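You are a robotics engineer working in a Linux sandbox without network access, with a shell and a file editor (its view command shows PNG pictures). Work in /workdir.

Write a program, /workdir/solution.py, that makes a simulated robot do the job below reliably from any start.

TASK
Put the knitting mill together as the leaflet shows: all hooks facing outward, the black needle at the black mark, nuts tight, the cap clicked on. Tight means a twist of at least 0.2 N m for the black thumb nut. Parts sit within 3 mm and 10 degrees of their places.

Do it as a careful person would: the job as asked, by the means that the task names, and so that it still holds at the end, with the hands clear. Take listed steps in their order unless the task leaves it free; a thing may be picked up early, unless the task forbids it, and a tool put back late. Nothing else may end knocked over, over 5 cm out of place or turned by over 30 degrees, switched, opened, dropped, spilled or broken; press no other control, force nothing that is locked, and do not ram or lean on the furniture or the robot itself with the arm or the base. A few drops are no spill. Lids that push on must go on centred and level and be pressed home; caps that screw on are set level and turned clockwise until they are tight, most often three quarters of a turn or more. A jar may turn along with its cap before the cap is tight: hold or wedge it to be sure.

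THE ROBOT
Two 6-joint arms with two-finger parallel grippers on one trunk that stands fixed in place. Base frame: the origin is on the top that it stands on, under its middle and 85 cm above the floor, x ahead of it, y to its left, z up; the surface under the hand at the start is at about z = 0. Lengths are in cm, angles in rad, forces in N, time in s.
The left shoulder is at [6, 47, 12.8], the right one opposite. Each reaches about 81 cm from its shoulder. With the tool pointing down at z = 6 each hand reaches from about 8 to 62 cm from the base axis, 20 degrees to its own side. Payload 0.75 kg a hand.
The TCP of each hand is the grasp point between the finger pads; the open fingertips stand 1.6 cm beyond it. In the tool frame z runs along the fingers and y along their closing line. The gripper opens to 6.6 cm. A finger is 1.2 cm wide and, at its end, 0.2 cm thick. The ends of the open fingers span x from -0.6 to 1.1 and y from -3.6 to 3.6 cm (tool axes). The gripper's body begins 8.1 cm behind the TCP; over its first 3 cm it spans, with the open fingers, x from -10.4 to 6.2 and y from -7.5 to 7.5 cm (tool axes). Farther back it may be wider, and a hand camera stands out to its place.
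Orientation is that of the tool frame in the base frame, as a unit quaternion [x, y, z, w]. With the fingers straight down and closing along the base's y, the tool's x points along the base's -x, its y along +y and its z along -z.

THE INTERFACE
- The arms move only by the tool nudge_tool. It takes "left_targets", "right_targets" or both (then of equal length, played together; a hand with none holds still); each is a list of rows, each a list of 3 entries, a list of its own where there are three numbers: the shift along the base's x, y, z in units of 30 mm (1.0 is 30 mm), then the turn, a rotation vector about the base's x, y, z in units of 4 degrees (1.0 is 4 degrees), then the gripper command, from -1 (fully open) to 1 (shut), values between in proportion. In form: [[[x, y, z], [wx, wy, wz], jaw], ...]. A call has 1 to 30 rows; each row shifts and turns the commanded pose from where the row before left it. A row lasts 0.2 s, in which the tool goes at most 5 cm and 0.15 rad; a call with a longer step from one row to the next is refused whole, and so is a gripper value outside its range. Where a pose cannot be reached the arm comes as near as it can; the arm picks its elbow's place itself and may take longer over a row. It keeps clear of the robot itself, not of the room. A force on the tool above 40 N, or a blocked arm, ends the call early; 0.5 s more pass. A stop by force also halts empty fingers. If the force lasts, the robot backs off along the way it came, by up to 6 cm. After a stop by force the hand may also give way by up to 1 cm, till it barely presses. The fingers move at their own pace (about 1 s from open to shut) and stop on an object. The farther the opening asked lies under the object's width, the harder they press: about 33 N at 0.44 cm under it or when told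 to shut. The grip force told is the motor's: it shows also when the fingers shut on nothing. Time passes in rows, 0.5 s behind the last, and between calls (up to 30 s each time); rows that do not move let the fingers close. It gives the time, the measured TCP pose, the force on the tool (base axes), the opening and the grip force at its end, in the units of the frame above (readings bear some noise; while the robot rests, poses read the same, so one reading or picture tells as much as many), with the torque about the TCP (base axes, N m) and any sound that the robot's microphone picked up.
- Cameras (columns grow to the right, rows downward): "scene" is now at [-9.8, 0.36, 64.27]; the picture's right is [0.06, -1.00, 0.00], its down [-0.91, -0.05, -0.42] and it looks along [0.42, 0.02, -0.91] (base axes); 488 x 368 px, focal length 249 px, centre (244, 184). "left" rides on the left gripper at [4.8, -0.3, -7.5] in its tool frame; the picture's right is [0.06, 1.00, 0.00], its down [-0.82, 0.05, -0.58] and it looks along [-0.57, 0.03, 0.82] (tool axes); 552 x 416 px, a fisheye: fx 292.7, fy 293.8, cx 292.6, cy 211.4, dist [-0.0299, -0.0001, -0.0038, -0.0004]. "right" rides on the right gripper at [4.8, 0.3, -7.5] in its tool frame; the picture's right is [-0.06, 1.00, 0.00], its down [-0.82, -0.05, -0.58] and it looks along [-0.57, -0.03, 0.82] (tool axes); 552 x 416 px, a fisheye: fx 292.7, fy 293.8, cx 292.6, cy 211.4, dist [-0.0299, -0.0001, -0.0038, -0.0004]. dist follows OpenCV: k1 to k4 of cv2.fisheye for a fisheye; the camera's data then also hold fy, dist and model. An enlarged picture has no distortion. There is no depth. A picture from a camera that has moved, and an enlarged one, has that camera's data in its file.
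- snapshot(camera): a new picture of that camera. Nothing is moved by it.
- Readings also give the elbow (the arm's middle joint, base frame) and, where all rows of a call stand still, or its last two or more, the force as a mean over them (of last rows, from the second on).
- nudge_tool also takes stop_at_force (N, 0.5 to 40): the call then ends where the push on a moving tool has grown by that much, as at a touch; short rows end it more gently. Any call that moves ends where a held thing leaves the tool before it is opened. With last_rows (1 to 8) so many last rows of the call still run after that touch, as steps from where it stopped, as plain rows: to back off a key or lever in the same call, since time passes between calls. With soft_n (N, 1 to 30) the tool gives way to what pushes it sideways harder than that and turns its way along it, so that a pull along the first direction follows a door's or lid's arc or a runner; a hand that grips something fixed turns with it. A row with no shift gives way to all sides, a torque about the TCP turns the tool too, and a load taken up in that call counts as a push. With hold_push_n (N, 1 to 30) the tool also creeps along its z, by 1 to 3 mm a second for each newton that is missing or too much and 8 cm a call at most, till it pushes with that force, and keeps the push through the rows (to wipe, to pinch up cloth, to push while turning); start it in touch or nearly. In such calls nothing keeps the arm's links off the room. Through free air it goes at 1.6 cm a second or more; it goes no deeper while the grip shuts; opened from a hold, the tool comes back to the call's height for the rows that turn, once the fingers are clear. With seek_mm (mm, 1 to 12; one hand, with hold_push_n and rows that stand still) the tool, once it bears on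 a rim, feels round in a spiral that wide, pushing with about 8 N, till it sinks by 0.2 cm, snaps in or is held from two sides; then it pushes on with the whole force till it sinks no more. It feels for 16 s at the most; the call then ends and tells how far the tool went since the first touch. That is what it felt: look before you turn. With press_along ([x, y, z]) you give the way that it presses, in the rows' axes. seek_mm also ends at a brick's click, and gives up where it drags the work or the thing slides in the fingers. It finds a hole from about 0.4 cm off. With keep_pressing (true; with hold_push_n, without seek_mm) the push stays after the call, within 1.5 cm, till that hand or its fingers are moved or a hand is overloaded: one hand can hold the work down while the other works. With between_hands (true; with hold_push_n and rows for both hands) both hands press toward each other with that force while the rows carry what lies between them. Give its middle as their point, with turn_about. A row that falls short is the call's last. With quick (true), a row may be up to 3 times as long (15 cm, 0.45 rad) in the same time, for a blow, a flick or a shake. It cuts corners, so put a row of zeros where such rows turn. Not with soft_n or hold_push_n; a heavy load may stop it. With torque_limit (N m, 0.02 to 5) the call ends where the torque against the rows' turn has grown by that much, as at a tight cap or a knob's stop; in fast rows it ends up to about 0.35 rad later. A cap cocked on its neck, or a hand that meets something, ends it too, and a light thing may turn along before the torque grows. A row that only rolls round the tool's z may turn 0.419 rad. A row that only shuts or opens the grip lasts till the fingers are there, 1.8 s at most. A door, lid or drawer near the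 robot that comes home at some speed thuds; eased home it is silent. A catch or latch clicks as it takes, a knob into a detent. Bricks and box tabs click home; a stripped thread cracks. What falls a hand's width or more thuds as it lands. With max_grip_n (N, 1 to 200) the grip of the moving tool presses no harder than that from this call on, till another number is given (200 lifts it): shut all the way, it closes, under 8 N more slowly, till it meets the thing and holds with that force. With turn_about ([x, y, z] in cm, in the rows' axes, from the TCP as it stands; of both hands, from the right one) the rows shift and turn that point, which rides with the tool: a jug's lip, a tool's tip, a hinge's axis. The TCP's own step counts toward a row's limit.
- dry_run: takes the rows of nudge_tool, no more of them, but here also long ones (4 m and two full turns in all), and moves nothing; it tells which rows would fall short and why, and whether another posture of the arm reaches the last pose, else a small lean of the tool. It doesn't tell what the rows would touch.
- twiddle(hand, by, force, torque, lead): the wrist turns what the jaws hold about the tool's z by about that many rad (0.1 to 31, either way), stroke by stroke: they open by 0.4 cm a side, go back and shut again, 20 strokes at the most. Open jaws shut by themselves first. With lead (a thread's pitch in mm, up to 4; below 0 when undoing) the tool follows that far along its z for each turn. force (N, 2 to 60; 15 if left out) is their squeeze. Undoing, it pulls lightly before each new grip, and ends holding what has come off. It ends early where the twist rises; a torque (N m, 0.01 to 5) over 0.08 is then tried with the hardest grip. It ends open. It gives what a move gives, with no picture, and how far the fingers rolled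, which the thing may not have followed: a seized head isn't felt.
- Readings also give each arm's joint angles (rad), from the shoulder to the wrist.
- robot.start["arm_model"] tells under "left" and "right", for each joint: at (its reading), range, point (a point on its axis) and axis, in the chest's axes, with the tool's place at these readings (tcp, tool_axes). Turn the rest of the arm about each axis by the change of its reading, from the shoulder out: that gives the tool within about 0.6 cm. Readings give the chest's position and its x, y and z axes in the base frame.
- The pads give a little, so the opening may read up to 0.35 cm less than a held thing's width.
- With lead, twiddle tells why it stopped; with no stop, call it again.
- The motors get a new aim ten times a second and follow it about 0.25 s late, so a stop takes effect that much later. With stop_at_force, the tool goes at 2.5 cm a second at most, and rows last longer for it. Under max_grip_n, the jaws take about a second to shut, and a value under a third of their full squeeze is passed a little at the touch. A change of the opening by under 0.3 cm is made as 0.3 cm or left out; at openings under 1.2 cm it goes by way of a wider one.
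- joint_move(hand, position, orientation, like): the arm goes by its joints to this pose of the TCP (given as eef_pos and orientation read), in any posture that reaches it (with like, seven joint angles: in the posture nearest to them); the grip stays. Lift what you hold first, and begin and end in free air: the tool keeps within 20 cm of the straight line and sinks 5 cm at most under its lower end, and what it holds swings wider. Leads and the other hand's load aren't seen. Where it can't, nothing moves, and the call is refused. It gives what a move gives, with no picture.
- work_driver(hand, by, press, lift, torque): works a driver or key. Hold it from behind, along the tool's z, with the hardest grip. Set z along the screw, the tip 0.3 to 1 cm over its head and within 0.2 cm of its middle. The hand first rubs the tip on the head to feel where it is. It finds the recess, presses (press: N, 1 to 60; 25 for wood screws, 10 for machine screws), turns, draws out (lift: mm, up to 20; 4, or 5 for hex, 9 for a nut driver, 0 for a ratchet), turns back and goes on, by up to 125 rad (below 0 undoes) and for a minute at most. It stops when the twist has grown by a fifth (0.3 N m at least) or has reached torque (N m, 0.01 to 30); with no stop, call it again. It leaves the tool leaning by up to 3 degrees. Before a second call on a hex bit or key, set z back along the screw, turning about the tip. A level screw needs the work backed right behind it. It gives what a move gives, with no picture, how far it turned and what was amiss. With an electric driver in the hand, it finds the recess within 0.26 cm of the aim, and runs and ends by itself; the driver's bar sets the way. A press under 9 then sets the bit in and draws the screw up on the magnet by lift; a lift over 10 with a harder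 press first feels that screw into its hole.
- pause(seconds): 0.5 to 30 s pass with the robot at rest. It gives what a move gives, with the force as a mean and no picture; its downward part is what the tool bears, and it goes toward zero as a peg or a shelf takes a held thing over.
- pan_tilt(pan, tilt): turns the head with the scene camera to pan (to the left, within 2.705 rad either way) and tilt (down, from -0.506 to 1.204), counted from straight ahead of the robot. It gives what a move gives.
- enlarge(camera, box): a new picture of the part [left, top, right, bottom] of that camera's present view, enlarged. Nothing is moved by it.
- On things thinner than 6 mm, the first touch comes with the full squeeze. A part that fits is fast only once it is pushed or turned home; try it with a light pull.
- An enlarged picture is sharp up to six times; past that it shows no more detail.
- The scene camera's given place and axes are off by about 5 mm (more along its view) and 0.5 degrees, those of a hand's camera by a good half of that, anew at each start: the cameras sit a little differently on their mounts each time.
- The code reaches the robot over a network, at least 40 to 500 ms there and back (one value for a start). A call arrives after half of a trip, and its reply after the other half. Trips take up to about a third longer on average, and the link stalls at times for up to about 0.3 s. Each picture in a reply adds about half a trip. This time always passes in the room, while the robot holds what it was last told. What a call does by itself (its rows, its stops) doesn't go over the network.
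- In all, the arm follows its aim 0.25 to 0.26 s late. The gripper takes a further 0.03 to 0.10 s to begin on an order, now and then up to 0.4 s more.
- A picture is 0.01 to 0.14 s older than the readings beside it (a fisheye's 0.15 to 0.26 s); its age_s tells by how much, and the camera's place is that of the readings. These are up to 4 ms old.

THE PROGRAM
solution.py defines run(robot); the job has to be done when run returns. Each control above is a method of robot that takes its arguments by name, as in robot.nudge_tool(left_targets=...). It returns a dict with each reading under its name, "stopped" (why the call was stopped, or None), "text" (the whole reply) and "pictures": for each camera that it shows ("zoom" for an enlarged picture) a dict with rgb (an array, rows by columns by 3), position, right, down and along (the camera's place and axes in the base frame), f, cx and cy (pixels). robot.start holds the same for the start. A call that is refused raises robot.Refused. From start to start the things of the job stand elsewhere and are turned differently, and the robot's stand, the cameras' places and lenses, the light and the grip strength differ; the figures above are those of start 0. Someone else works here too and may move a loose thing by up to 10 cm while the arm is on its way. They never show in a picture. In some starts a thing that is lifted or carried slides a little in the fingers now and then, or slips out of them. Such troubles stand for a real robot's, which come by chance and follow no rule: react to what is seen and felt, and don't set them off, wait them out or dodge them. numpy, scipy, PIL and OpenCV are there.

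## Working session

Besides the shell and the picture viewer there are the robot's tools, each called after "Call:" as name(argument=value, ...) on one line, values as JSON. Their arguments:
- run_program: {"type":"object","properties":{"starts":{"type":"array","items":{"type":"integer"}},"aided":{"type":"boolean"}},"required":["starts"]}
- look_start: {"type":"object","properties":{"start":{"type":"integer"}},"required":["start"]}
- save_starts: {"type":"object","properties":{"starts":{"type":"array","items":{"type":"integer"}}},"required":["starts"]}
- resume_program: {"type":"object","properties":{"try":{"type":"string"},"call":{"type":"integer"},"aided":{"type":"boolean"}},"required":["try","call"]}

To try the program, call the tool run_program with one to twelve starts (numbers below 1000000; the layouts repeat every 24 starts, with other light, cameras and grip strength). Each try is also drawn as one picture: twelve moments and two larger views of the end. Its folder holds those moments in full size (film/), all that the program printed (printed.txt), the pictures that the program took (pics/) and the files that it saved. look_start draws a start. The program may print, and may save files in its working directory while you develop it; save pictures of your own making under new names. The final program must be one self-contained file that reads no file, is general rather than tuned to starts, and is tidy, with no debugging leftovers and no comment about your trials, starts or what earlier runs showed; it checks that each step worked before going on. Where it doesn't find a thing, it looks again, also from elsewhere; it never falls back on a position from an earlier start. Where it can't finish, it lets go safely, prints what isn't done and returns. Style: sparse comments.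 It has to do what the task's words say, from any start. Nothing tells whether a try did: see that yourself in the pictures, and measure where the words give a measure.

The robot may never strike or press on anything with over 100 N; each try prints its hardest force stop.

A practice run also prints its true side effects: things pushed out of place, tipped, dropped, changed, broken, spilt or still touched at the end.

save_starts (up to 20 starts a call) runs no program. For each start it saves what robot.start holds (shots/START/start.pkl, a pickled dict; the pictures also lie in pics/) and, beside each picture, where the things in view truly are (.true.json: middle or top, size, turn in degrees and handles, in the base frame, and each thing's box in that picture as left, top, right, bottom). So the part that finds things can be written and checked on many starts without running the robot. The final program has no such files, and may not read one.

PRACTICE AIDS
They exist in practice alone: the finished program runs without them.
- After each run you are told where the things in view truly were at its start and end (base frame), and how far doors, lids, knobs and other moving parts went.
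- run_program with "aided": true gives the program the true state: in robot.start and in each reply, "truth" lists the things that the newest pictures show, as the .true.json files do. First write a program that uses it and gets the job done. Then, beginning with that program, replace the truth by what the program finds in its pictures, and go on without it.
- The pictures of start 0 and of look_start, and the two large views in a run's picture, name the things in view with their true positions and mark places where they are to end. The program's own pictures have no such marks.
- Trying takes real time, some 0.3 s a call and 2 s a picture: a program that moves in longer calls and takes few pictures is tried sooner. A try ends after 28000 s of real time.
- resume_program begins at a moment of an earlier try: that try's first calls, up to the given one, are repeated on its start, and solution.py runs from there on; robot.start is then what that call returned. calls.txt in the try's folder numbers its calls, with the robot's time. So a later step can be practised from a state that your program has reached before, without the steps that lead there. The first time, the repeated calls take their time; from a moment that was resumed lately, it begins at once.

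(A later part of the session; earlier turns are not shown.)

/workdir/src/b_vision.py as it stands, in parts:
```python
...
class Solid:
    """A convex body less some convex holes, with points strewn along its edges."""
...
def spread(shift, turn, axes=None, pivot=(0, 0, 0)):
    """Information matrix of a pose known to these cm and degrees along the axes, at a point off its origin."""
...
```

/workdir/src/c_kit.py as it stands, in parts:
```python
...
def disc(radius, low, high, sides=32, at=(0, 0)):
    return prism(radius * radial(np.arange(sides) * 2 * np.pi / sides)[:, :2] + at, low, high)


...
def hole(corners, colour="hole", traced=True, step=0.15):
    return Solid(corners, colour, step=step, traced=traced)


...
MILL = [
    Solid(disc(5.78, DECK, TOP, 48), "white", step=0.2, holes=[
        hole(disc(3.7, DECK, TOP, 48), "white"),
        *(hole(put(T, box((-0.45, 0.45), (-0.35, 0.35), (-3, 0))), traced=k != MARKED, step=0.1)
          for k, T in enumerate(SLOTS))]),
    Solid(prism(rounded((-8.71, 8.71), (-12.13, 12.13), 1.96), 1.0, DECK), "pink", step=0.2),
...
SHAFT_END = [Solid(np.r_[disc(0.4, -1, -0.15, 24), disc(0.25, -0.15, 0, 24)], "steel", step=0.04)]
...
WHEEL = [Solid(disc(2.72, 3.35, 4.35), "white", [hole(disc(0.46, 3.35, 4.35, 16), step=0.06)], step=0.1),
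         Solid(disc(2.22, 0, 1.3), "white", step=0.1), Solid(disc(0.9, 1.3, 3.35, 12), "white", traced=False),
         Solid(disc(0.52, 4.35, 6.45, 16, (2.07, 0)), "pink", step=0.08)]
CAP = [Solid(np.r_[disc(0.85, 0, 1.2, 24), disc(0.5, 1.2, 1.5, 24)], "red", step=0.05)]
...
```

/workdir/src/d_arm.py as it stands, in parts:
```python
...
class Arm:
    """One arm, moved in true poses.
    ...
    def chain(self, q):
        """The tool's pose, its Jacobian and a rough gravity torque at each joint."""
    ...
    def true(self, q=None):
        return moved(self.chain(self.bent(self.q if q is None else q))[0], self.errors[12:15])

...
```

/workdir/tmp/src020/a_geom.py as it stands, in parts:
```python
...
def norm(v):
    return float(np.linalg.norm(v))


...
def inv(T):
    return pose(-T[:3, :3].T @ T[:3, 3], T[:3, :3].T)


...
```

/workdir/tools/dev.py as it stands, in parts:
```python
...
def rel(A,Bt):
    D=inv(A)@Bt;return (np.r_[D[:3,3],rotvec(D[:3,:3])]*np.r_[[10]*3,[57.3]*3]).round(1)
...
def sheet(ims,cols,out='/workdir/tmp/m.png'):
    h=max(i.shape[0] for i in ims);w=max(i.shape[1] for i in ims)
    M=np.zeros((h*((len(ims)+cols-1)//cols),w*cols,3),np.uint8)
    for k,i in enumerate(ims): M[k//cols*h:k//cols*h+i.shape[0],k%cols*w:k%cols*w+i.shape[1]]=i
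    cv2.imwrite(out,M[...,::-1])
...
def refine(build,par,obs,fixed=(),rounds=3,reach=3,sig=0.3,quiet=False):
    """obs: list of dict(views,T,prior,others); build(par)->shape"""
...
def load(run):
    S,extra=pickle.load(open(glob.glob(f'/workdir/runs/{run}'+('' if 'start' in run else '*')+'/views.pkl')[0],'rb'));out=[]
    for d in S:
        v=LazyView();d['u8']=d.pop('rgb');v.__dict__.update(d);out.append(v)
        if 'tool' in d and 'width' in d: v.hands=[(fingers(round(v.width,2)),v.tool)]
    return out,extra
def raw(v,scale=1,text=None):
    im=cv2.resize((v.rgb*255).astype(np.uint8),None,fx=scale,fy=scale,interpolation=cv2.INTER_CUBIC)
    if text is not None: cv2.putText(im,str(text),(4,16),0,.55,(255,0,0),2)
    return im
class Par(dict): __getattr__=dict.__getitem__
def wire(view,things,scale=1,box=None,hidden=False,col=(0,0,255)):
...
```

```bash
cd /workdir; cut -c1-260 runs/021_start12/log.txt
```

```text
   [0 scene]
   [1 scene]
   [2 scene]
   [3 scene]
  rack 0.45 [11.29 22.79] uuauuu
   [4 scene]
  rack 0.56 [ 11.05 -23.58] uuuuuu
   [5 scene]
  spot yellow gear ring 0.83 [31.4  30.67  1.72]
   [6 scene]
  spot teal clamp ring 0.93 [ 24.7  -24.58   1.25]
   [7 scene]
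  spot white crank wheel 0.75 [10.93 -3.18  3.63]
   [8 scene]
  spot red cap 0.94 [  9.67 -11.     1.45]
   [9 scene]
  spot orange row counter 0.90 [ 0.9  25.    1.17]
   [10 scene]
  spot green yarn guide 0.87 [31.32 15.25  5.31]
   [11 scene]
  spot black thumb nut 0.82 [11.01  8.81  1.62]
  spot black thumb nut 0.77 [10.93  3.6   1.79]
yellow gear ring [313.2 310.7  10.5  -4.4   3.8   0.3]
teal clamp ring [ 249.  -241.     8.7   -0.6   -0.   129.9]
white crank wheel [109.4 -27.7   8.5   1.   -0.4 -88.3]
red cap [  98.1 -106.1    8.9   -0.3   -0.3    0.3]
orange row counter [  9.6 254.   -0.3  -0.2  -2.3 123.8]
green yarn guide [304.6 158.1   9.1  -0.    0.4  -0.7]
black thumb nut [110.9  91.8   9.   -0.    0.   31.2]
black thumb nut [111.   39.8   9.   -0.2   0.    0.4]
   mill 0.66 n 475 [ 6.3  8.5  1.1  0.6 -0.1  1.6]
   [12 calib]
   mill 0.61 n 472 [-2.4  0.4 -0.9  0.4  0.3  0. ]
   [13 calib]
   mill 0.58 n 416 [ 1.2 -0.4  1.1  0.2 -0.2  0. ]
   [14 calib]
   mill 0.56 n 465 [-0.1  0.2 -0.1 -0.3 -0.1 -0. ]
   [15 calib]
   mill 0.45 n 326 [-1.3 -0.4 -0.   0.   0.2  0.1]
   [16 calib]
   mill 0.61 n 225 [-0.3 -0.2  2.1 -0.5  0.1 -0.1]
   [17 calib]
   mill 0.62 n 274 [-0.4 -0.4  0.9 -0.3  0.  -0.2]
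   [18 calib]
  gain [0.97 1.   1.07] [0.97 1.   1.06]
   mill 0.62 n 435 [18.3  1.3 -5.3 -1.5 -3.5  0.2]
   [19 calib]
   mill 0.60 n 454 [-0.2 -1.7  0.  -0.2  0.2  0.1]
   [20 calib]
   mill 0.62 n 451 [ 0.6 -0.2  0.6 -0.2 -0.2 -0.1]
   [21 calib]
   mill 0.55 n 463 [ 0.1 -0.1 -0.1  0.  -0.1 -0. ]
   [22 calib]
   mill 0.53 n 398 [-0.6 -0.6 -0.6 -0.2 -0.  -0.1]
   [23 calib]
   mill 0.63 n 219 [ 0.3 -1.7  1.  -0.1 -0.  -0.1]
   [24 calib]
   mill 0.63 n 258 [ 0.1 -1.  -0.2 -0.3 -0.  -0. ]
   [25 calib]
  gain [1.03 1.   1.02] [0.97 1.   1.06]
== 16 white crank wheel right cost 0.40 t 120.0 call 54  yaw/lean [(31, 1), (30, 0)]
   [26 white crank wheel]
  inspect 0.70 0.40 0.82 [ 0.1  0.2 -0.7 -0.1  1.2 -2.3]
    sink 0.9 [[1.2, 0.3, 7.9]] [0. 0. 0.]
    sink 0.0 [[-0.8, -0.5, -0.5]] [ 0.  -0.   0.1]
  at grasp [ 0.4 -0.   0.5  0.   0.   0.3]
  width 5.24 [0.4 0.  0.2 0.  0.  0.3]
   [27 wide]
   [28 white crank wheel]
   mill 0.55 n 370 [-0.3  0.2  0.7 -0.2  0.4 -0. ]
  in hand 0.37 0.27 [-0.5  1.  -0.3  1.1  0.   3.2] slid 0.38 [-0.4  0.7 -0.1  0.6 -0.1  1.6] width 5.24
    sink 0.5 [[0.5, 0.1, -1.6]] [0.2 0.1 0.2]
    sink 0.0 [[0.0, -0.1, -1.7]] [0.  0.1 0. ]
   lower 5.10 [ 0.   0.3 50.3  0.3 -0.1  0.2] [2.2, 9.1, 2.4] []
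   lower 4.00 [ 0.8  1.  44.9  0.8 -0.2 -0.1] [-0.9, 2.1, 3.4] []
   [29 wide]
   [30 white crank wheel]
   mill 0.54 n 401 [-0.5  0.3  1.  -0.2  0.4 -0.1]
  in hand 0.40 0.26 [-0.6  1.2 -0.4  1.4  0.1  4.2] slid 0.41 [-0.5  1.1 -0.3  1.2  0.   4.1] width 5.22
    sink 0.5 [[0.7, 0.2, 8.5]] [-0.4 -0.2  0.2]
    sink 0.0 [[0.4, 0.8, 3.7]] [-0.3 -0.5 -0.4]
    sink 0.0 [[0.2, 0.6, 1.2]] [-0.1 -0.3 -0.2]
   lower 5.10 [ 0.6  0.7 52.7  0.2 -0.2 -0.1] [0.8, 1.7, 4.2] []
   lower 4.00 [ 1.3  0.2 41.4  0.2 -0.3 -0.2] [-0.3, 2.0, 4.1] []
   lower 2.90 [ 0.8  0.7 30.7  0.3 -0.3 -0.1] [2.4, 1.6, 5.7] []
   lower 1.80 [ 1.2  0.2 18.8  0.2 -0.3 -0.2] [1.2, 2.2, 4.5] []
   lower 0.70 [ 1.3  0.7  7.3  0.3 -0.2 -0. ] [-0.2, 0.7, 3.6] []
   lower 0.00 [ 1.1  0.1  0.8  0.1 -0.  -0. ] [0.9, 0.5, 5.3] []
   lower -0.30 [ 1.2  0.2 -1.6  0.1 -0.  -0.2] [0.9, 1.4, 8.5] []
   [31 white crank wheel]
  check 0.71 0.45 0.83 [ 1.1  0.5 -1.9  0.5 -1.3 -3.8]
   [32 red cap]
  inspect 0.74 0.46 0.83 [ 0.8 -0.4 -0.2  0.3  0.2  0. ]
    sink 0.9 [[0.8, 0.2, 9.7]] [-0.1 -0.2 -0.3]
    sink 0.0 [[-0.6, -0.1, -0.4]] [-0.1 -0.1 -0.3]
  at grasp [-0.7 -0.5 -0.2  0.1  0.1  0.3]
  width 1.6 [-0.8 -1.  -1.  -0.1  0.1 -0.2]
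   [33 wide]
   [34 red cap]
   mill 0.47 n 201 [ 0.3 -0.2 -0.2 -0.   0.1 -0.1]
  in hand 0.58 0.27 [-0.6  0.3 -0.4 -0.   0.5 -0.1] slid 0.55 [ -0.7   0.4   1.9  -0.  -10.5  -2.1] width 1.6
   landmark 1.92 [-0.2 -0.2  0. ]
   [35 landmark]
    sink 0.5 [[-0.1, -0.3, 5.4]] [ 0.2 -0.  -0.1]
    sink 0.0 [[0.4, 0.2, -0.2]] [ 0.2 -0.  -0. ]
   lower 0.75 [ 0.  -0.2  6.2 -0.1  0.3 -0.1] [-0.1, -1.7, 3.0] []
   lower 0.30 [-0.2 -0.2  3.9 -0.2  0.3 -0. ] [0.6, 2.0, 4.9] []
   lower 0.00 [ 0.   0.   2.8 -0.1  0.2 -0.1] [1.7, 4.0, 13.1] []
['stopped', 'text', 't', 'left_eef_pos', 'left_orientation', 'left_wrist_force', 'left_mean force', 'left_torque', 'left_grip_width', 'left_grasp_force', 'left_joint angles', 'left_elbow', 'right_eef_pos', 'right_orientation', 'right_wrist_force', 'right_mean 
## inserted [ 0.1  0.1  2.8 -0.1  0.2 -0.1] [1.7, 4.0, 13.1] 1.6 | t: 195.8 {}
   [36 red cap]
## press 0.0 [ 0.1  0.1  2.9 -0.   0.1 -0.1] [1.7, 3.4, 13.0] 1.6 | t: 197.8 {}
## press 0.3 [ 0.3 -0.4  1.7  0.   0.1 -0.1] [1.9, 3.9, 15.4] 1.6 | t: 199.6 / heard: snap {'heard': 'snap'}
## press 0.6 [ 0.2 -0.4  1.5  0.3 -0.  -0. ] [0.4, 2.3, 19.2] 1.6 | t: 201.6 {}
## press 0.9 [ 0.4  0.2  0.5  0.8 -0.2 -0.1] [0.0, -0.3, 19.7] 1.6 | t: 203.8 {}
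## press 1.2 [ 0.5  0.2  0.2  0.9 -0.3 -0.1] [-0.7, -3.1, 20.9] 1.6 | t: 206.2 {}
## press 1.5 [ 0.4  0.7 -0.4  1.1 -0.3  0.1] [-1.4, -6.9, 21.9] 1.6 | t: 208.8 {}
## press 1.8 [ 0.5  1.4 -1.5  1.3 -0.4 -0.2] [-1.8, -8.3, 26.8] 1.6 | t: 211.4 {}
## press 2.1 [ 0.5  1.5 -1.6  1.5 -0.5  0.1] [-1.7, -3.4, 35.2] 1.6 | t: 214.2 {}
   [37 red cap]
## eased [ 0.3  2.  -1.4  1.6 -0.3  0.2] [-2.3, -5.3, -2.0] 1.6 | t: 217.6 {}
   [38 red cap]
## pull 0.2 [ 0.4  2.2  2.3  1.4 -0.3 -0.1] [-1.0, -4.6, -5.7] 1.6 | t: 219.7 {}
## pull 0.4 [ 0.7  2.1  1.5  1.5 -0.3 -0.2] [2.0, 12.3, 0.1] 1.6 | t: 221.3 {}
## pull 0.6 [ 0.5  2.4  4.4  1.2 -0.2 -0. ] [-1.8, -4.7, -5.4] 1.6 | t: 223.1 {}
## pull 0.8 [ 0.5  2.3  4.2  1.4 -0.3 -0. ] [2.5, 13.2, 0.4] 1.6 | t: 224.7 {}
## pull 1.0 [ 0.9  3.5  8.6  1.3 -0.2 -0.1] [-0.8, -2.4, -5.8] 1.6 | t: 226.4 {}
   [39 red cap]
## press -0.3 [ 0.3  1.6  4.2  0.3 -0.1 -0. ] [1.3, 5.3, 3.2] 1.6 | t: 228.8 {}
## press 0.0 [ 0.2  1.5  1.2  0.3 -0.1 -0. ] [1.1, 3.9, 4.9] 1.6 | t: 230.6 {}
## press 0.3 [ 0.5  1.6 -0.5  0.4 -0.2 -0. ] [2.2, 5.0, 9.2] 1.6 | t: 232.4 {}
## press 0.6 [ 0.5  1.9 -1.5  0.6 -0.2 -0.1] [2.9, 5.4, 14.9] 1.6 | t: 234.2 / heard: snap {'heard': 'snap'}
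## press 0.9 [ 0.5  1.9 -1.5  0.6 -0.2 -0.1] [0.1, 3.5, 18.5] 1.6 | t: 236.2 {}
## press 1.2 [ 0.5  1.9 -1.6  0.8 -0.1 -0.2] [-0.9, 2.8, 21.7] 1.6 | t: 238.4 {}
## press 1.5 [ 0.5  1.8 -1.5  1.4 -0.5 -0.1] [-0.4, 1.0, 27.0] 1.6 | t: 240.8 / heard: pop {'heard': 'pop'}
## press 1.8 [ 0.5  1.8 -1.4  1.5 -0.6 -0. ] [-0.6, -1.8, 31.2] 1.6 | t: 243.4 {}
## press 2.1 [ 0.7  2.  -1.5  1.7 -0.5 -0.1] [-4.0, -6.5, 30.3] 1.6 | t: 246.2 {}
## press 2.4 [ 0.9  2.3 -1.4  1.9 -0.4 -0.2] [-3.1, -2.8, 39.2] 1.6 | t: 249.2 {}
## let go [-0.6  0.5 29.2  1.4 -0.1 -0.3] [1.7, 4.9, -4.0] 2.41 | t: 253.6 {}
   [40 red cap]
   [41 scene]
   [42 scene]
```

```bash
cd /workdir; sed -n '/^== 16/,$p' runs/021_start0/log.txt | cut -c1-700 ; grep -o "\['stopped.*" runs/021_start12/log.txt; grep -rn -i "snap\b\|pop\b" runs/020_start6/calls.txt | head
```

```text
== 16 white crank wheel right cost 0.41 t 113.4 call 54  yaw/lean [(31, 1), (30, 0)]
   [26 white crank wheel]
  inspect 0.74 0.45 0.85 [ 0.1 -0.1 -0.2 -0.2  0.7 -0.6]
    sink 0.9 [[-0.0, 0.2, 9.4]] [ 0.  -0.1 -0.2]
    sink 0.0 [[0.3, 0.1, 0.1]] [ 0.  -0.1 -0.2]
  at grasp [ 0.6 -0.3 -1.5 -0.3  0.3 -0.4]
  width 5.21 [ 0.6 -0.4 -1.6 -0.3  0.3 -0.4]
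   [27 wide]
   [28 white crank wheel]
   mill 0.55 n 352 [-0.8 -0.1  0.6 -0.3  0.3 -0. ]
  in hand 0.37 0.32 [-0.4  0.7  0.3  1.7  0.6  4.4] slid 0.39 [-0.3  0.2  0.4  0.9  0.4  2.6] width 5.21
    sink 0.5 [[-1.0, -1.1, 0.9]] [ 0.1  0.3 -0.2]
    sink 0.0 [[-0.5, -0.9, 0.8]] [0.1 0.2 0.1]
    sink 0.0 [[-0.2, -1.0, 0.7]] [0.1 0.2 0.1]
    sink 0.0 [[-0.1, -1.0, 0.6]] [0.1 0.2 0.1]
    sink 0.0 [[-0.0, 0.9, -0.4]] [-0.2 -0.3 -0.1]
    sink 0.0 [[0.2, 0.6, -0.6]] [-0.2 -0.1 -0.1]
   lower 5.10 [ 0.9  0.9 53.7  0.4 -0.3  0.1] [-0.1, -1.1, 2.9] []
   lower 4.00 [ 1.3  1.1 45.2  0.8 -0.4 -0.4] [2.4, 0.0, 5.4] []
   [29 wide]
   [30 white crank wheel]
   mill 0.58 n 386 [-0.3 -0.1  0.7 -0.3  0.4 -0. ]
  in hand 0.41 0.33 [-0.5  0.7  0.3  1.7  0.6  3.9] slid 0.43 [-0.4  0.2  0.5  0.8  0.5  1.6] width 5.21
    sink 0.5 [[1.1, 2.9, 10.5]] [-1.  -0.8  0. ]
    sink 0.0 [[0.2, 0.2, 2.8]] [-0.4 -0.3 -0.1]
    sink 0.0 [[0.0, 0.0, 1.7]] [-0.1 -0.3 -0.1]
   lower 5.10 [ 0.4 -0.1 52.3  0.4 -0.3  0.1] [-0.2, 2.3, 4.6] []
   lower 4.00 [ 0.9  0.2 41.9  0.4 -0.3  0. ] [-0.2, 2.6, 4.9] []
   lower 2.90 [ 0.7 -0.2 30.5  0.4 -0.3  0. ] [0.8, 1.5, 4.5] []
   lower 1.80 [ 0.6  0.4 18.4  0.2 -0.2 -0. ] [-1.2, -3.6, 2.4] []
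   lower 0.70 [ 0.4  0.3  8.1  0.2 -0.1 -0.1] [0.2, 1.3, 5.0] []
   lower 0.00 [ 0.2  0.4  1.   0.2 -0.1 -0.1] [0.6, 0.9, 4.8] []
   lower -0.30 [ 0.3  0.3 -1.1  0.2 -0.1 -0.1] [1.0, 1.5, 9.3] []
   [31 white crank wheel]
  check 0.69 0.47 0.77 [-0.5  0.1 -1.5  0.5 -0.4 -1.4]
   [32 red cap]
  inspect 0.75 0.47 0.83 [-0.3 -0.8  0.1  0.3  0.4  0. ]
    sink 0.9 [[0.7, 0.2, 10.1]] [-0.1 -0.2 -0.1]
    sink 0.0 [[0.7, -0.3, 1.0]] [-0.1 -0.  -0. ]
  at grasp [-0.4 -0.8 -0.6  0.   0.   0.1]
  width 1.59 [-0.6 -1.2 -1.3 -0.1  0.1  0. ]
   [33 wide]
   [34 red cap]
   mill 0.57 n 229 [-0.  -0.5  0.1 -0.2  0.2 -0. ]
  in hand 0.59 0.29 [ 0.   0.1 -0.5 -0.1 -0.3  0.3] slid 0.60 [ 0.1  0.1 -1.  -0.1  2.1  1.7] width 1.59
   landmark 1.89 [ 0.  -0.2  0. ]
   [35 landmark]
    sink 0.5 [[0.3, 0.2, 5.1]] [ 0.1 -0.  -0.2]
    sink 0.0 [[-0.6, 0.8, -0.8]] [ 0.1 -0.   0. ]
    sink 0.0 [[-0.9, -0.2, -2.8]] [ 0.   0.1 -0.5]
    sink 0.0 [[-0.6, -0.5, -1.9]] [-0.1  0.2 -0.2]
    sink 0.0 [[0.0, 0.8, -0.7]] [-0.  -0.1 -0.2]
    sink 0.0 [[1.3, 0.4, -0.9]] [ 0.  -0.2  0.1]
   lower 0.75 [-0.2  0.7  8.1  0.  -0.1 -0.1] [2.1, 2.8, 5.0] []
   lower 0.30 [-0.3  0.3  4.   0.  -0.1 -0.1] [0.6, 3.0, 5.5] []
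   lower 0.00 [-0.1  0.7  1.9  0.  -0.1 -0.2] [-0.8, 4.6, 12.9] []
['stopped', 'text', 't', 'left_eef_pos', 'left_orientation', 'left_wrist_force', 'left_mean force', 'left_torque', 'left_grip_width', 'left_grasp_force', 'left_joint angles', 'left_elbow', 'right_eef_pos', 'right_orientation', 'right_wrist_force', 'right_mean force', 'right_torque', 'right_grip_width', 'right_grasp_force', 'right_joint angles', 'right_elbow', "right joints allow a turn about the tool's z of", 'chest position', 'chest axes', 'head pan, tilt', 'pictures']
## inserted [-0.2  0.7  1.9  0.  -0.1 -0.2] [-0.8, 4.6, 12.9] 1.59 | t: 195.6 {}
   [36 red cap]
## press 0.0 [-0.2  0.7  1.7  0.  -0.1 -0.1] [0.4, 3.9, 12.7] 1.59 | t: 197.5 {}
## press 0.3 [-0.1  0.8  1.7  0.1 -0.1 -0.1] [-0.1, 4.7, 16.6] 1.59 | t: 199.2 {}
## press 0.6 [-0.1  0.2  0.6  0.2 -0.2 -0.2] [-0.6, 0.0, 16.1] 1.59 | t: 201.1 / heard: snap {'heard': 'snap'}
## press 0.9 [ 0.   0.4  0.5  0.5 -0.2 -0.1] [-0.2, 0.7, 23.2] 1.59 | t: 203.2 {}
## press 1.2 [-0.1  1.  -0.3  1.1 -0.3 -0.1] [-1.2, -0.2, 25.1] 1.59 | t: 205.6 {}
## press 1.5 [-0.   1.2 -1.3  1.3 -0.4  0.1] [-2.7, -7.2, 21.4] 1.59 | t: 207.9 {}
## press 1.8 [ 0.1  1.7 -1.8  1.6 -0.4 -0.4] [-0.9, -0.6, 31.6] 1.59 | t: 210.5 {}
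## press 2.1 [ 0.1  2.  -1.6  1.8 -0.7 -0.3] [-2.7, -6.9, 30.4] 1.59 | t: 213.2 {}
## press 2.4 [ 0.1  2.3 -1.5  2.  -0.7 -0.2] [-3.0, -5.5, 38.9] 1.59 | t: 216.2 {}
   [37 red cap]
## eased [ 0.1  2.3 -1.4  2.  -0.6 -0.3] [-1.1, -5.2, -4.8] 1.59 | t: 219.4 {}
   [38 red cap]
## pull 0.2 [ 0.2  1.6 -0.3  1.6 -0.6 -0.3] [-1.6, -6.5, -12.5] 1.59 | t: 221.2 {}
## pull 0.4 [-0.1  1.2  0.2  1.4 -0.5 -0.3] [-1.1, -5.3, -13.2] 1.59 | t: 222.7 {}
## pull 0.6 [-0.3  1.6  2.7  1.3 -0.4 -0.3] [-0.8, -4.0, -7.5] 1.59 | t: 224.4 / heard: pop {'heard': 'pop'}
## pull 0.8 [-0.3  1.7  2.9  1.3 -0.4 -0.3] [5.2, 12.0, 0.0] 1.59 | t: 226.1 {}
## pull 1.0 [-0.2  2.1  5.6  1.3 -0.4 -0.3] [-0.5, -0.2, -7.1] 1.59 | t: 227.9 {}
   [39 red cap]
## press -0.3 [-0.2  0.9  3.7  0.2 -0.2 -0.3] [-3.7, -9.6, -2.0] 1.59 | t: 229.9 {}
## press 0.0 [-0.1  1.3  1.1  0.1 -0.2 -0.3] [-0.1, 3.4, 4.9] 1.59 | t: 231.7 {}
## press 0.3 [ 0.1  1.7 -0.2  0.2 -0.2 -0.3] [-0.1, 3.4, 9.0] 1.59 | t: 233.4 {}
## press 0.6 [ 0.1  1.9 -0.6  0.3 -0.2 -0.3] [0.1, 5.6, 17.1] 1.59 | t: 235.3 {}
## press 0.9 [-0.1  1.5 -1.4  0.6 -0.3 -0.3] [0.9, 5.4, 19.5] 1.59 | t: 237.2 / heard: snap {'heard': 'snap'}
## press 1.2 [-0.   1.5 -1.6  1.1 -0.2 -0.2] [-1.7, -2.7, 20.3] 1.59 | t: 239.4 {}
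## press 1.5 [ 0.1  1.5 -1.6  1.2 -0.2 -0.2] [-3.3, -4.8, 23.5] 1.59 | t: 241.7 {}
## press 1.8 [ 0.   1.7 -1.6  1.4 -0.3 -0.3] [-1.8, -0.8, 32.0] 1.59 | t: 244.2 {}
## press 2.1 [ 0.1  1.8 -1.6  1.8 -0.5 -0.3] [-1.7, -2.1, 35.4] 1.59 | t: 247.0 {}
## let go [-0.1  0.6 30.   1.2 -0.5 -0.5] [-0.2, 0.6, -7.5] 2.49 | t: 251.5 {}
   [40 red cap]
   [41 scene]
   [42 scene]
['stopped', 'text', 't', 'left_eef_pos', 'left_orientation', 'left_wrist_force', 'left_mean force', 'left_torque', 'left_grip_width', 'left_grasp_force', 'left_joint angles', 'left_elbow', 'right_eef_pos', 'right_orientation', 'right_wrist_force', 'right_mean force', 'right_torque', 'right_grip_width', 'right_grasp_force', 'right_joint angles', 'right_elbow', "right joints allow a turn about the tool's z of", 'chest position', 'chest axes', 'head pan, tilt', 'pictures']
```

```bash
cd /workdir; cat > tmp/stiff.py <<'E'
exec(open('/workdir/tools/dev.py').read())
import re
class R: pass
for s in (12,0):
    rb=R();rb.start=pickle.load(open(f'/workdir/shots/{s}/start.pkl','rb'));arm=Arm(rb,'right')
    L=[l for l in pickle.load(open(f'runs/021_start{s}/lag.pkl','rb')) if l[0]=='right' and len(l)==8]
    lines=[l for l in open(f'runs/021_start{s}/log.txt') if l.startswith(('## press','## pull'))]
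    F=np.array([eval(re.findall(r'\[[^\]]*\]',l)[1]) for l in lines])
    # last moves: presses, let go, park
    idx=[i for i,l in enumerate(L) if not l[6]]
    M=[L[i] for i in idx[-len(F)-1:-1]]
    A=[];b=[]
    for l,f in zip(M,F):
        q=l[7];J=arm.chain(q)[1].copy();J[:3]/=100
        G=np.linalg.inv(J.T)[:3]*(l[3]-q)
        A.append(np.c_[-G,np.eye(3)]);b.append(f)
    A=np.concatenate(A);b=np.concatenate(b)
    x=np.linalg.lstsq(A,b,rcond=None)[0];print(x,np.std(A@x-b), np.sqrt(np.diag(np.linalg.inv(A.T@A)))*np.std(A@x-b))
    for l,f in zip(M,F): print((l[3]-l[7])*1e3,f)
    print(J.T@np.array([0,0,-1,0,0,0]))
E
python3 tmp/stiff.py
```

```text
[  206.987   183.11    322.044 -2971.593   143.291   -50.936     0.906    -1.173     8.29 ] 3.256263259280343 [ 274.495   12.812   38.726 3068.83    29.948  112.598    1.413    1.095    1.454]
[ 1.25   7.83   8.082 -7.636 -4.784  7.855] [ 1.7  3.4 13. ]
[ 1.522 12.047  8.26  -6.688 -8.183  7.778] [ 1.9  3.9 15.4]
[ 1.259 19.037  7.958 -6.551 -9.858  8.029] [ 0.4  2.3 19.2]
[ 1.357 25.346  5.364 -6.867 -4.828  7.961] [ 0.  -0.3 19.7]
[ 0.694 31.017  6.699 -4.783 -8.397  6.261] [-0.7 -3.1 20.9]
[  0.784  34.819   9.479  -3.778 -11.816   2.057] [-1.4 -6.9 21.9]
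[  0.707  37.841  11.687  -6.356 -13.573   5.047] [-1.8 -8.3 26.8]
[ -0.474  44.069  12.807  -4.333 -16.996   0.873] [-1.7 -3.4 35.2]
[ -1.407 -18.746  -7.671  -5.049   3.797   0.356] [-1.  -4.6 -5.7]
[ -3.721 -20.884  -1.103  -4.631   7.97   -6.716] [ 2.  12.3  0.1]
[ -4.025 -23.184  -7.802  -4.74    6.086  -4.945] [-1.8 -4.7 -5.4]
[ -4.212 -24.574  -0.328  -4.604   8.773  -4.986] [ 2.5 13.2  0.4]
[ -4.06  -26.577  -2.192  -4.796   4.227  -5.063] [-0.8 -2.4 -5.8]
[-0.257  4.627  6.725 -5.955 12.691  6.   ] [1.3 5.3 3.2]
[-0.506  6.137  4.733 -6.143  7.486 -1.382] [1.1 3.9 4.9]
[-0.779  8.273  6.099 -4.701  5.616 -1.611] [2.2 5.  9.2]
[-1.351 12.19   7.212 -2.242  3.943 -3.411] [ 2.9  5.4 14.9]
[-4.438 16.213 11.95  -2.255 -4.821 -3.389] [ 0.1  3.5 18.5]
[-2.912 22.267 13.21  -5.714 -8.702 -1.347] [-0.9  2.8 21.7]
[-0.354 33.485  7.381 -4.808 -3.056 -3.115] [-0.4  1.  27. ]
[-1.25  38.943 10.318 -0.819 -9.618 -3.041] [-0.6 -1.8 31.2]
[ -3.397  43.923  13.259  -3.687 -14.822  -1.067] [-4.  -6.5 30.3]
[ -1.801  49.934  15.323  -8.274 -18.632  -1.693] [-3.1 -2.8 39.2]
[ 0.     0.423  0.283  0.009  0.008 -0.   ]
[   82.438   137.758   243.018 -1400.512   321.231    23.696     6.167    17.33      8.959] 3.4051057492307053 [ 214.296   10.839   33.983 2662.92    43.029  145.831    1.982    2.389    1.128]
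[-5.855 21.353 -8.227 -2.748 -0.387 -5.24 ] [ 0.4  3.9 12.7]
[-5.907 25.454 -3.715 -2.555 -7.724 -5.241] [-0.1  4.7 16.6]
[-5.387 31.376 -5.529 -2.511 -9.346 -5.069] [-0.6  0.  16.1]
[ -5.204  37.224  -3.881  -2.68  -12.576  -3.684] [-0.2  0.7 23.2]
[-5.375 44.565 -7.317 -3.955 -6.53  -3.541] [-1.2 -0.2 25.1]
[-5.085 49.816 -7.836 -4.66  -6.422 -0.052] [-2.7 -7.2 21.4]
[-5.115 54.985 -6.652 -7.807 -7.982 -1.646] [-0.9 -0.6 31.6]
[ -6.699  60.965  -4.208  -4.722 -12.565  -9.035] [-2.7 -6.9 30.4]
[ -6.419  66.676  -1.462  -2.837 -17.566  -7.113] [-3.  -5.5 38.9]
[ -1.19  -10.786 -23.211  -5.372   4.441   1.66 ] [ -1.6  -6.5 -12.5]
[  0.83  -13.066 -24.814  -4.702   5.14    4.427] [ -1.1  -5.3 -13.2]
[  0.213 -15.519 -19.317  -3.626  -1.145  -1.104] [-0.8 -4.  -7.5]
[  0.092 -17.767 -11.648  -3.616  -0.077  -1.131] [ 5.2 12.   0. ]
[ -0.041 -18.381 -19.231  -3.616   1.832  -1.174] [-0.5 -0.2 -7.1]
[ -6.916  21.371 -22.769  -0.865  11.227  -9.062] [-3.7 -9.6 -2. ]
[-6.929 19.991 -8.333 -1.1    3.231 -9.376] [-0.1  3.4  4.9]
[-6.738 21.8   -5.031 -1.022 -0.502 -9.299] [-0.1  3.4  9. ]
[-6.739 26.102 -1.928 -1.222 -5.792 -9.246] [ 0.1  5.6 17.1]
[-6.241 32.997 -4.514 -2.632 -5.551 -8.927] [ 0.9  5.4 19.5]
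[-4.524 41.205 -6.84  -6.316 -4.297 -3.814] [-1.7 -2.7 20.3]
[-4.486 46.742 -4.296 -9.362 -9.757 -3.792] [-3.3 -4.8 23.5]
[ -4.745  53.005  -3.05   -9.185 -13.058  -5.129] [-1.8 -0.8 32. ]
[ -5.372  62.146  -5.848  -7.45  -11.227  -6.717] [-1.7 -2.1 35.4]
[ 0.     0.421  0.285 -0.001  0.009 -0.   ]
```

```bash
cd /workdir; cat > tmp/v.py <<'E'
exec(open('/workdir/tools/dev.py').read())
ims=[]
for s in (12,0):
    V,e=load(f'021_start{s}')
    v=V[28];ims.append(wire(v,[(WHEEL,v.T0)],1)); v=V[35];ims.append(wire(v,[(CAP,v.T0),(SHAFT_END,v.L)],1));ims.append(raw(V[40]))
sheet(ims,3)
E
python3 tmp/v.py
```

```text
(no output)
```

View /workdir/tmp/m.png

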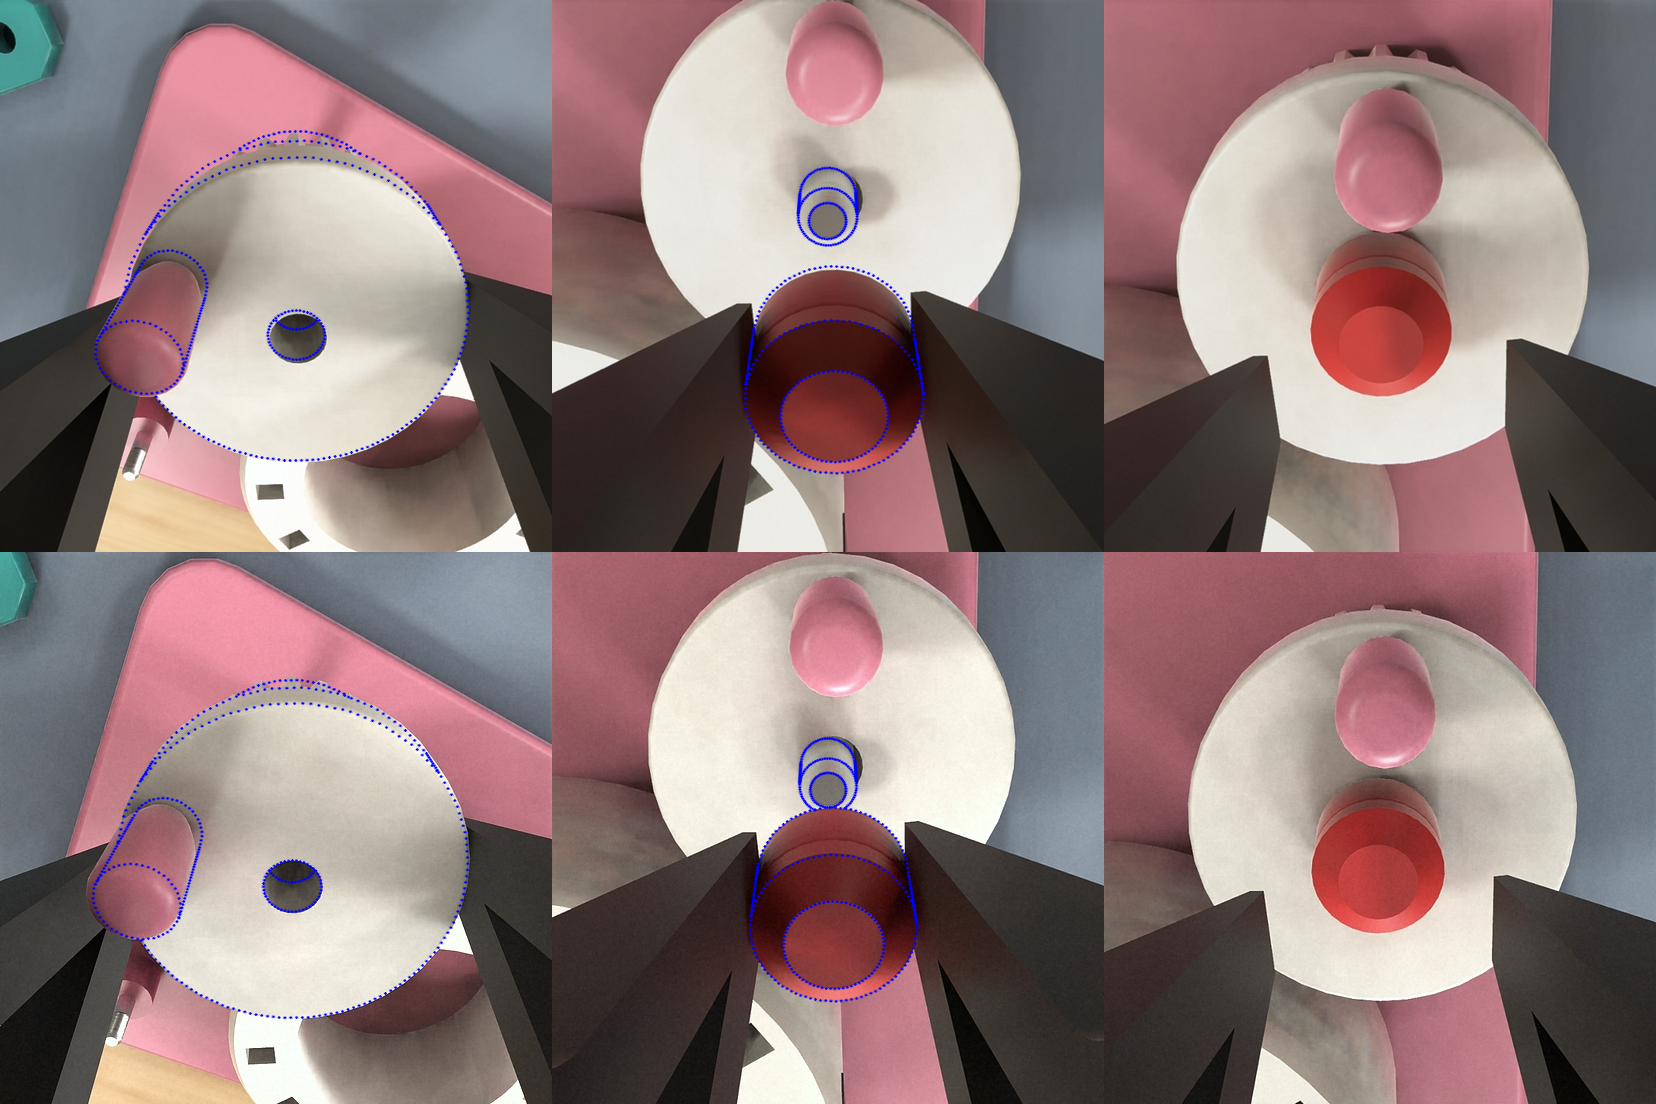

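```bash
cd /workdir; cat > tmp/v.py <<'E'
exec(open('/workdir/tools/dev.py').read())
def build(p):
    p=Par(p)
    return [Solid(np.r_[disc(p.R, p.z0, p.z1-0.08),disc(p.R-0.08,p.z1-.08,p.z1)], "white", [hole(disc(p.h, p.z0, p.z1, 16), step=0.06)], step=0.1),
         Solid(disc(p.g, 0, 1.3), "white", step=0.1), Solid(disc(0.9, 1.3, 3.35, 12), "white", traced=False),
         Solid(np.r_[disc(p.r, 4.35, p.top-.2, 16, (p.at, 0)),disc(p.r-.17, p.top-.2,p.top, 16, (p.at, 0))], "pink", step=0.08)]
obs=[]
for run in ('021_start12','021_start0','020_start6'):
    V,e=load(run)
    for i,v in enumerate(V):
        if v.tag=='white crank wheel':
            others=[(MILL,v.mill)]
            near=norm(v.T0[:3,3]-v.tool[:3,3])<5.5
            obs.append(dict(views=[v],T=v.T0,prior=spread([.1,.1,.07],[.5,.5,1.5]),others=others,name=(run,i,near)))
par=refine(build,dict(R=2.72,z0=3.35,z1=4.35,h=.46,g=2.22,r=.52,top=6.5,at=2.07),obs,rounds=4,reach=5)
for o in obs: print(o['name'],rel(o['T0'],o['T']),'%.2f'%o['fit'].share)
sheet([wire(o['views'][0],[(build(par),o['T'])],1) for o in obs[:6]],3)
E
python3 tmp/v.py
```

```text
Traceback (most recent call last):
  File "/workdir/tmp/v.py", line 12, in <module>
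    others=[(MILL,v.mill)]
                  ^^^^^^
  File "<string>", line 80, in __getattr__
AttributeError: mill
```

View /workdir/tmp/m.png

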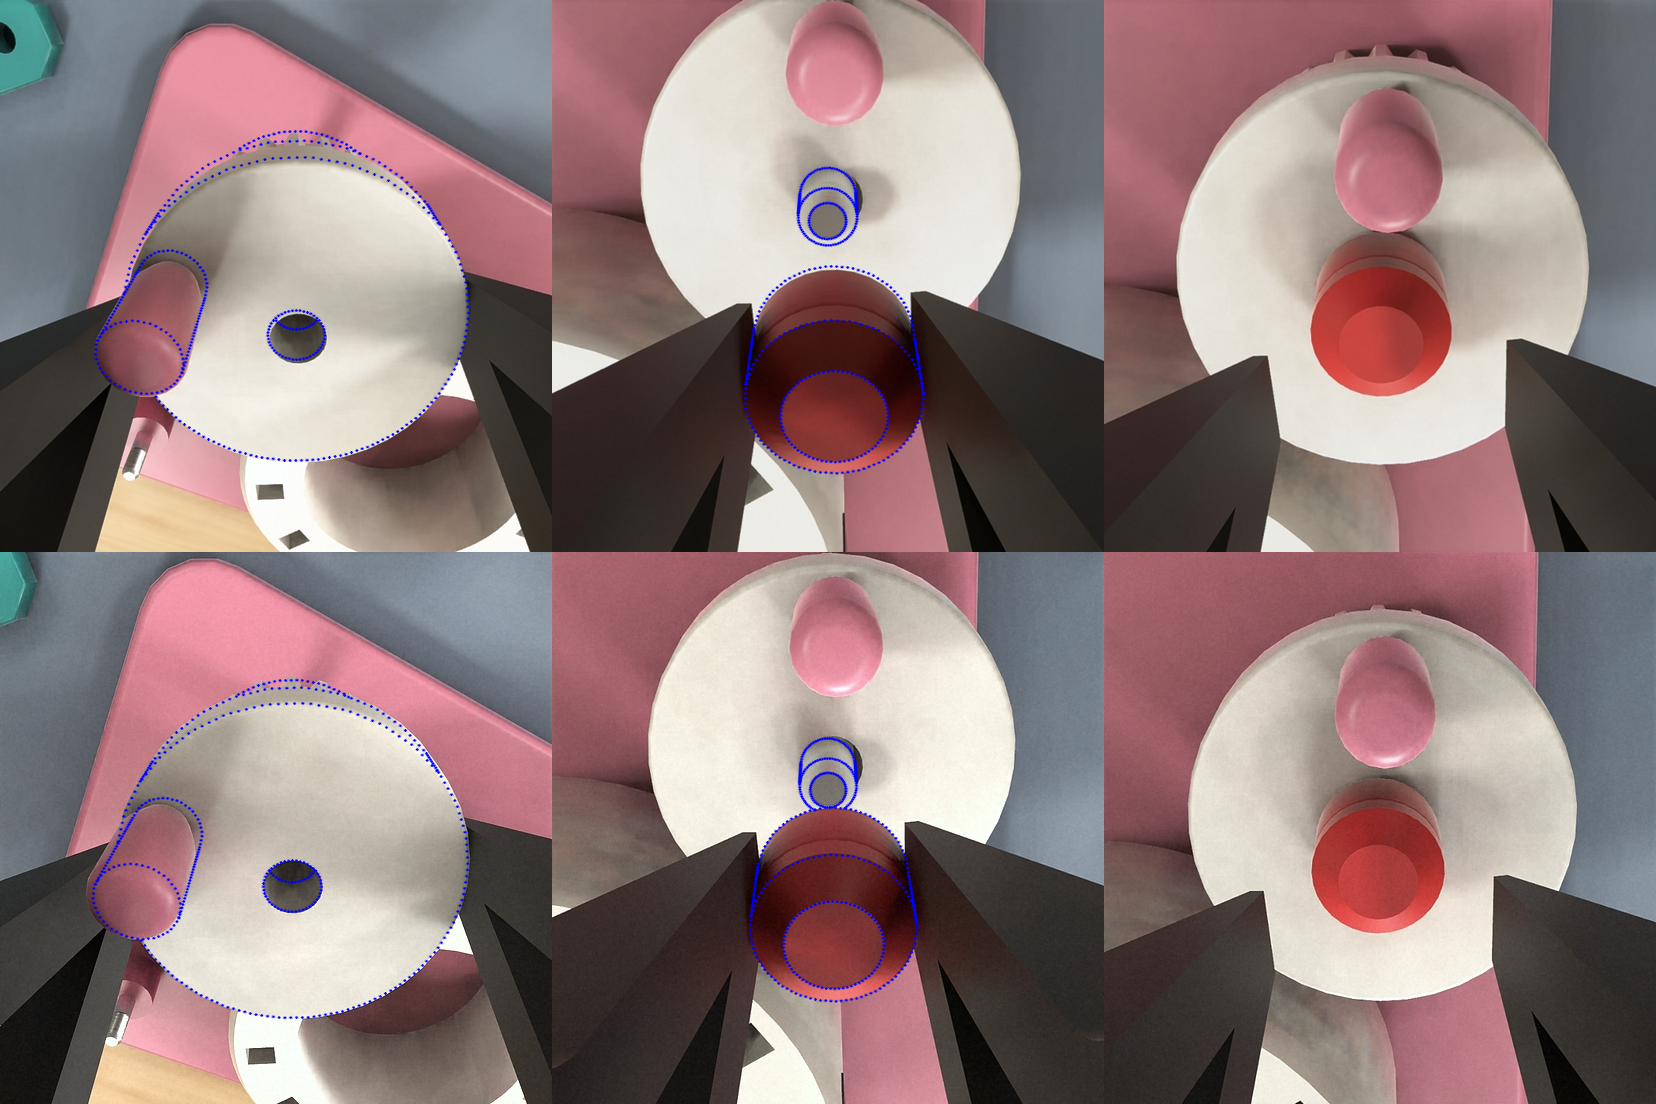

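```bash
cd /workdir; sed -i "s/others=\[(MILL,v.mill)\]/others=[(MILL,e['mill'])]/" tmp/v.py; python3 tmp/v.py
```

```text
round 0 rms 0.590 bias px -0.04 step 0.131
round 1 rms 0.579 bias px -0.03 step 0.093
round 2 rms 0.552 bias px 0.10 step 0.053
round 3 rms 0.522 bias px 0.21 step 0.033
R=2.804(6), z0=3.045(18), z1=4.046(13), h=0.476(2), g=2.321(10), r=0.570(2), top=6.266(9), at=2.175(5)
('021_start12', 26, False) [-0.6  1.9 -0.7 -0.2 -0.3 -0.5] 0.76
('021_start12', 28, True) [-0.7  1.5  1.4  0.2 -0.3  0.9] 0.59
('021_start12', 30, True) [-0.5  1.1  1.7  0.3 -0.1 -0.7] 0.58
('021_start12', 31, False) [-0.9  1.9 -1.4  1.   0.4 -3.2] 0.73
('021_start0', 26, False) [-0.4  1.6 -0.1  0.  -0.3  0.5] 0.82
('021_start0', 28, True) [-0.5  0.9  1.8  0.5  0.2  1.8] 0.71
('021_start0', 30, True) [-0.4  0.8  1.6 -0.3 -0.1 -1.8] 0.71
('021_start0', 31, False) [-0.5  1.  -1.4  1.3  0.5 -2.9] 0.76
('020_start6', 162, False) [ 0.2 -1.  -0.2 -0.8 -0.  -0.5] 0.80
('020_start6', 164, True) [ 0.5 -0.6  1.6 -0.  -0.1  0.2] 0.73
('020_start6', 166, True) [ 0.4 -1.2  1.3 -0.1  0.  -0.1] 0.73
('020_start6', 167, False) [ 0.7 -1.8  0.3 -0.4  0.1 -1.3] 0.69
```

```bash
cd /workdir; python3 - <<'E'
import json,glob
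seen=set()
for f in glob.glob('shots/0/pics/*.true.json')+glob.glob('shots/5/pics/*.true.json'):
    d=json.load(open(f))
    for t in d['things']:
        if t['name'] not in seen: seen.add(t['name']);print(t)
print({k:v for k,v in d.items() if k!='things'})
E
```

```text
{'name': 'yellow gear ring', 'centre': [32.4, 31.1, 1.4], 'size': [14.0, 14.0, 1.4], 'yaw': -71.0, 'tilt': 6, 'foot_top_z': [-0.2, 2.9], 'box': [124, 121, 172, 161]}
{'name': 'teal clamp ring', 'centre': [24.8, -24.0, 1.4], 'size': [22.2, 13.8, 1.0], 'yaw': -50.0, 'tilt': 0, 'foot_top_z': [0.9, 1.9], 'box': [303, 152, 362, 197]}
{'name': 'black hook needle', 'centre': [11.0, 21.4, 4.5], 'size': [1.3, 0.6, 7.1], 'yaw': -180.0, 'tilt': 0, 'foot_top_z': [0.9, 8.0], 'box': [158, 198, 167, 208]}
{'name': 'blue hook needle', 'centre': [11.0, 17.8, 4.5], 'size': [1.3, 0.6, 7.1], 'yaw': -180.0, 'tilt': 0, 'foot_top_z': [0.9, 8.0], 'box': [173, 199, 181, 209]}
{'name': 'white crank wheel', 'centre': [10.9, -2.8, 4.2], 'size': [5.4, 5.4, 6.6], 'yaw': -90.0, 'tilt': 0, 'foot_top_z': [0.9, 7.5], 'box': [248, 201, 270, 224]}
{'name': 'green yarn guide', 'centre': [19.4, 24.0, 1.5], 'size': [3.2, 1.3, 8.5], 'yaw': -78.0, 'tilt': 90, 'foot_top_z': [0.8, 2.2], 'box': [157, 166, 170, 195]}
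{'time_s': 0.0}
```

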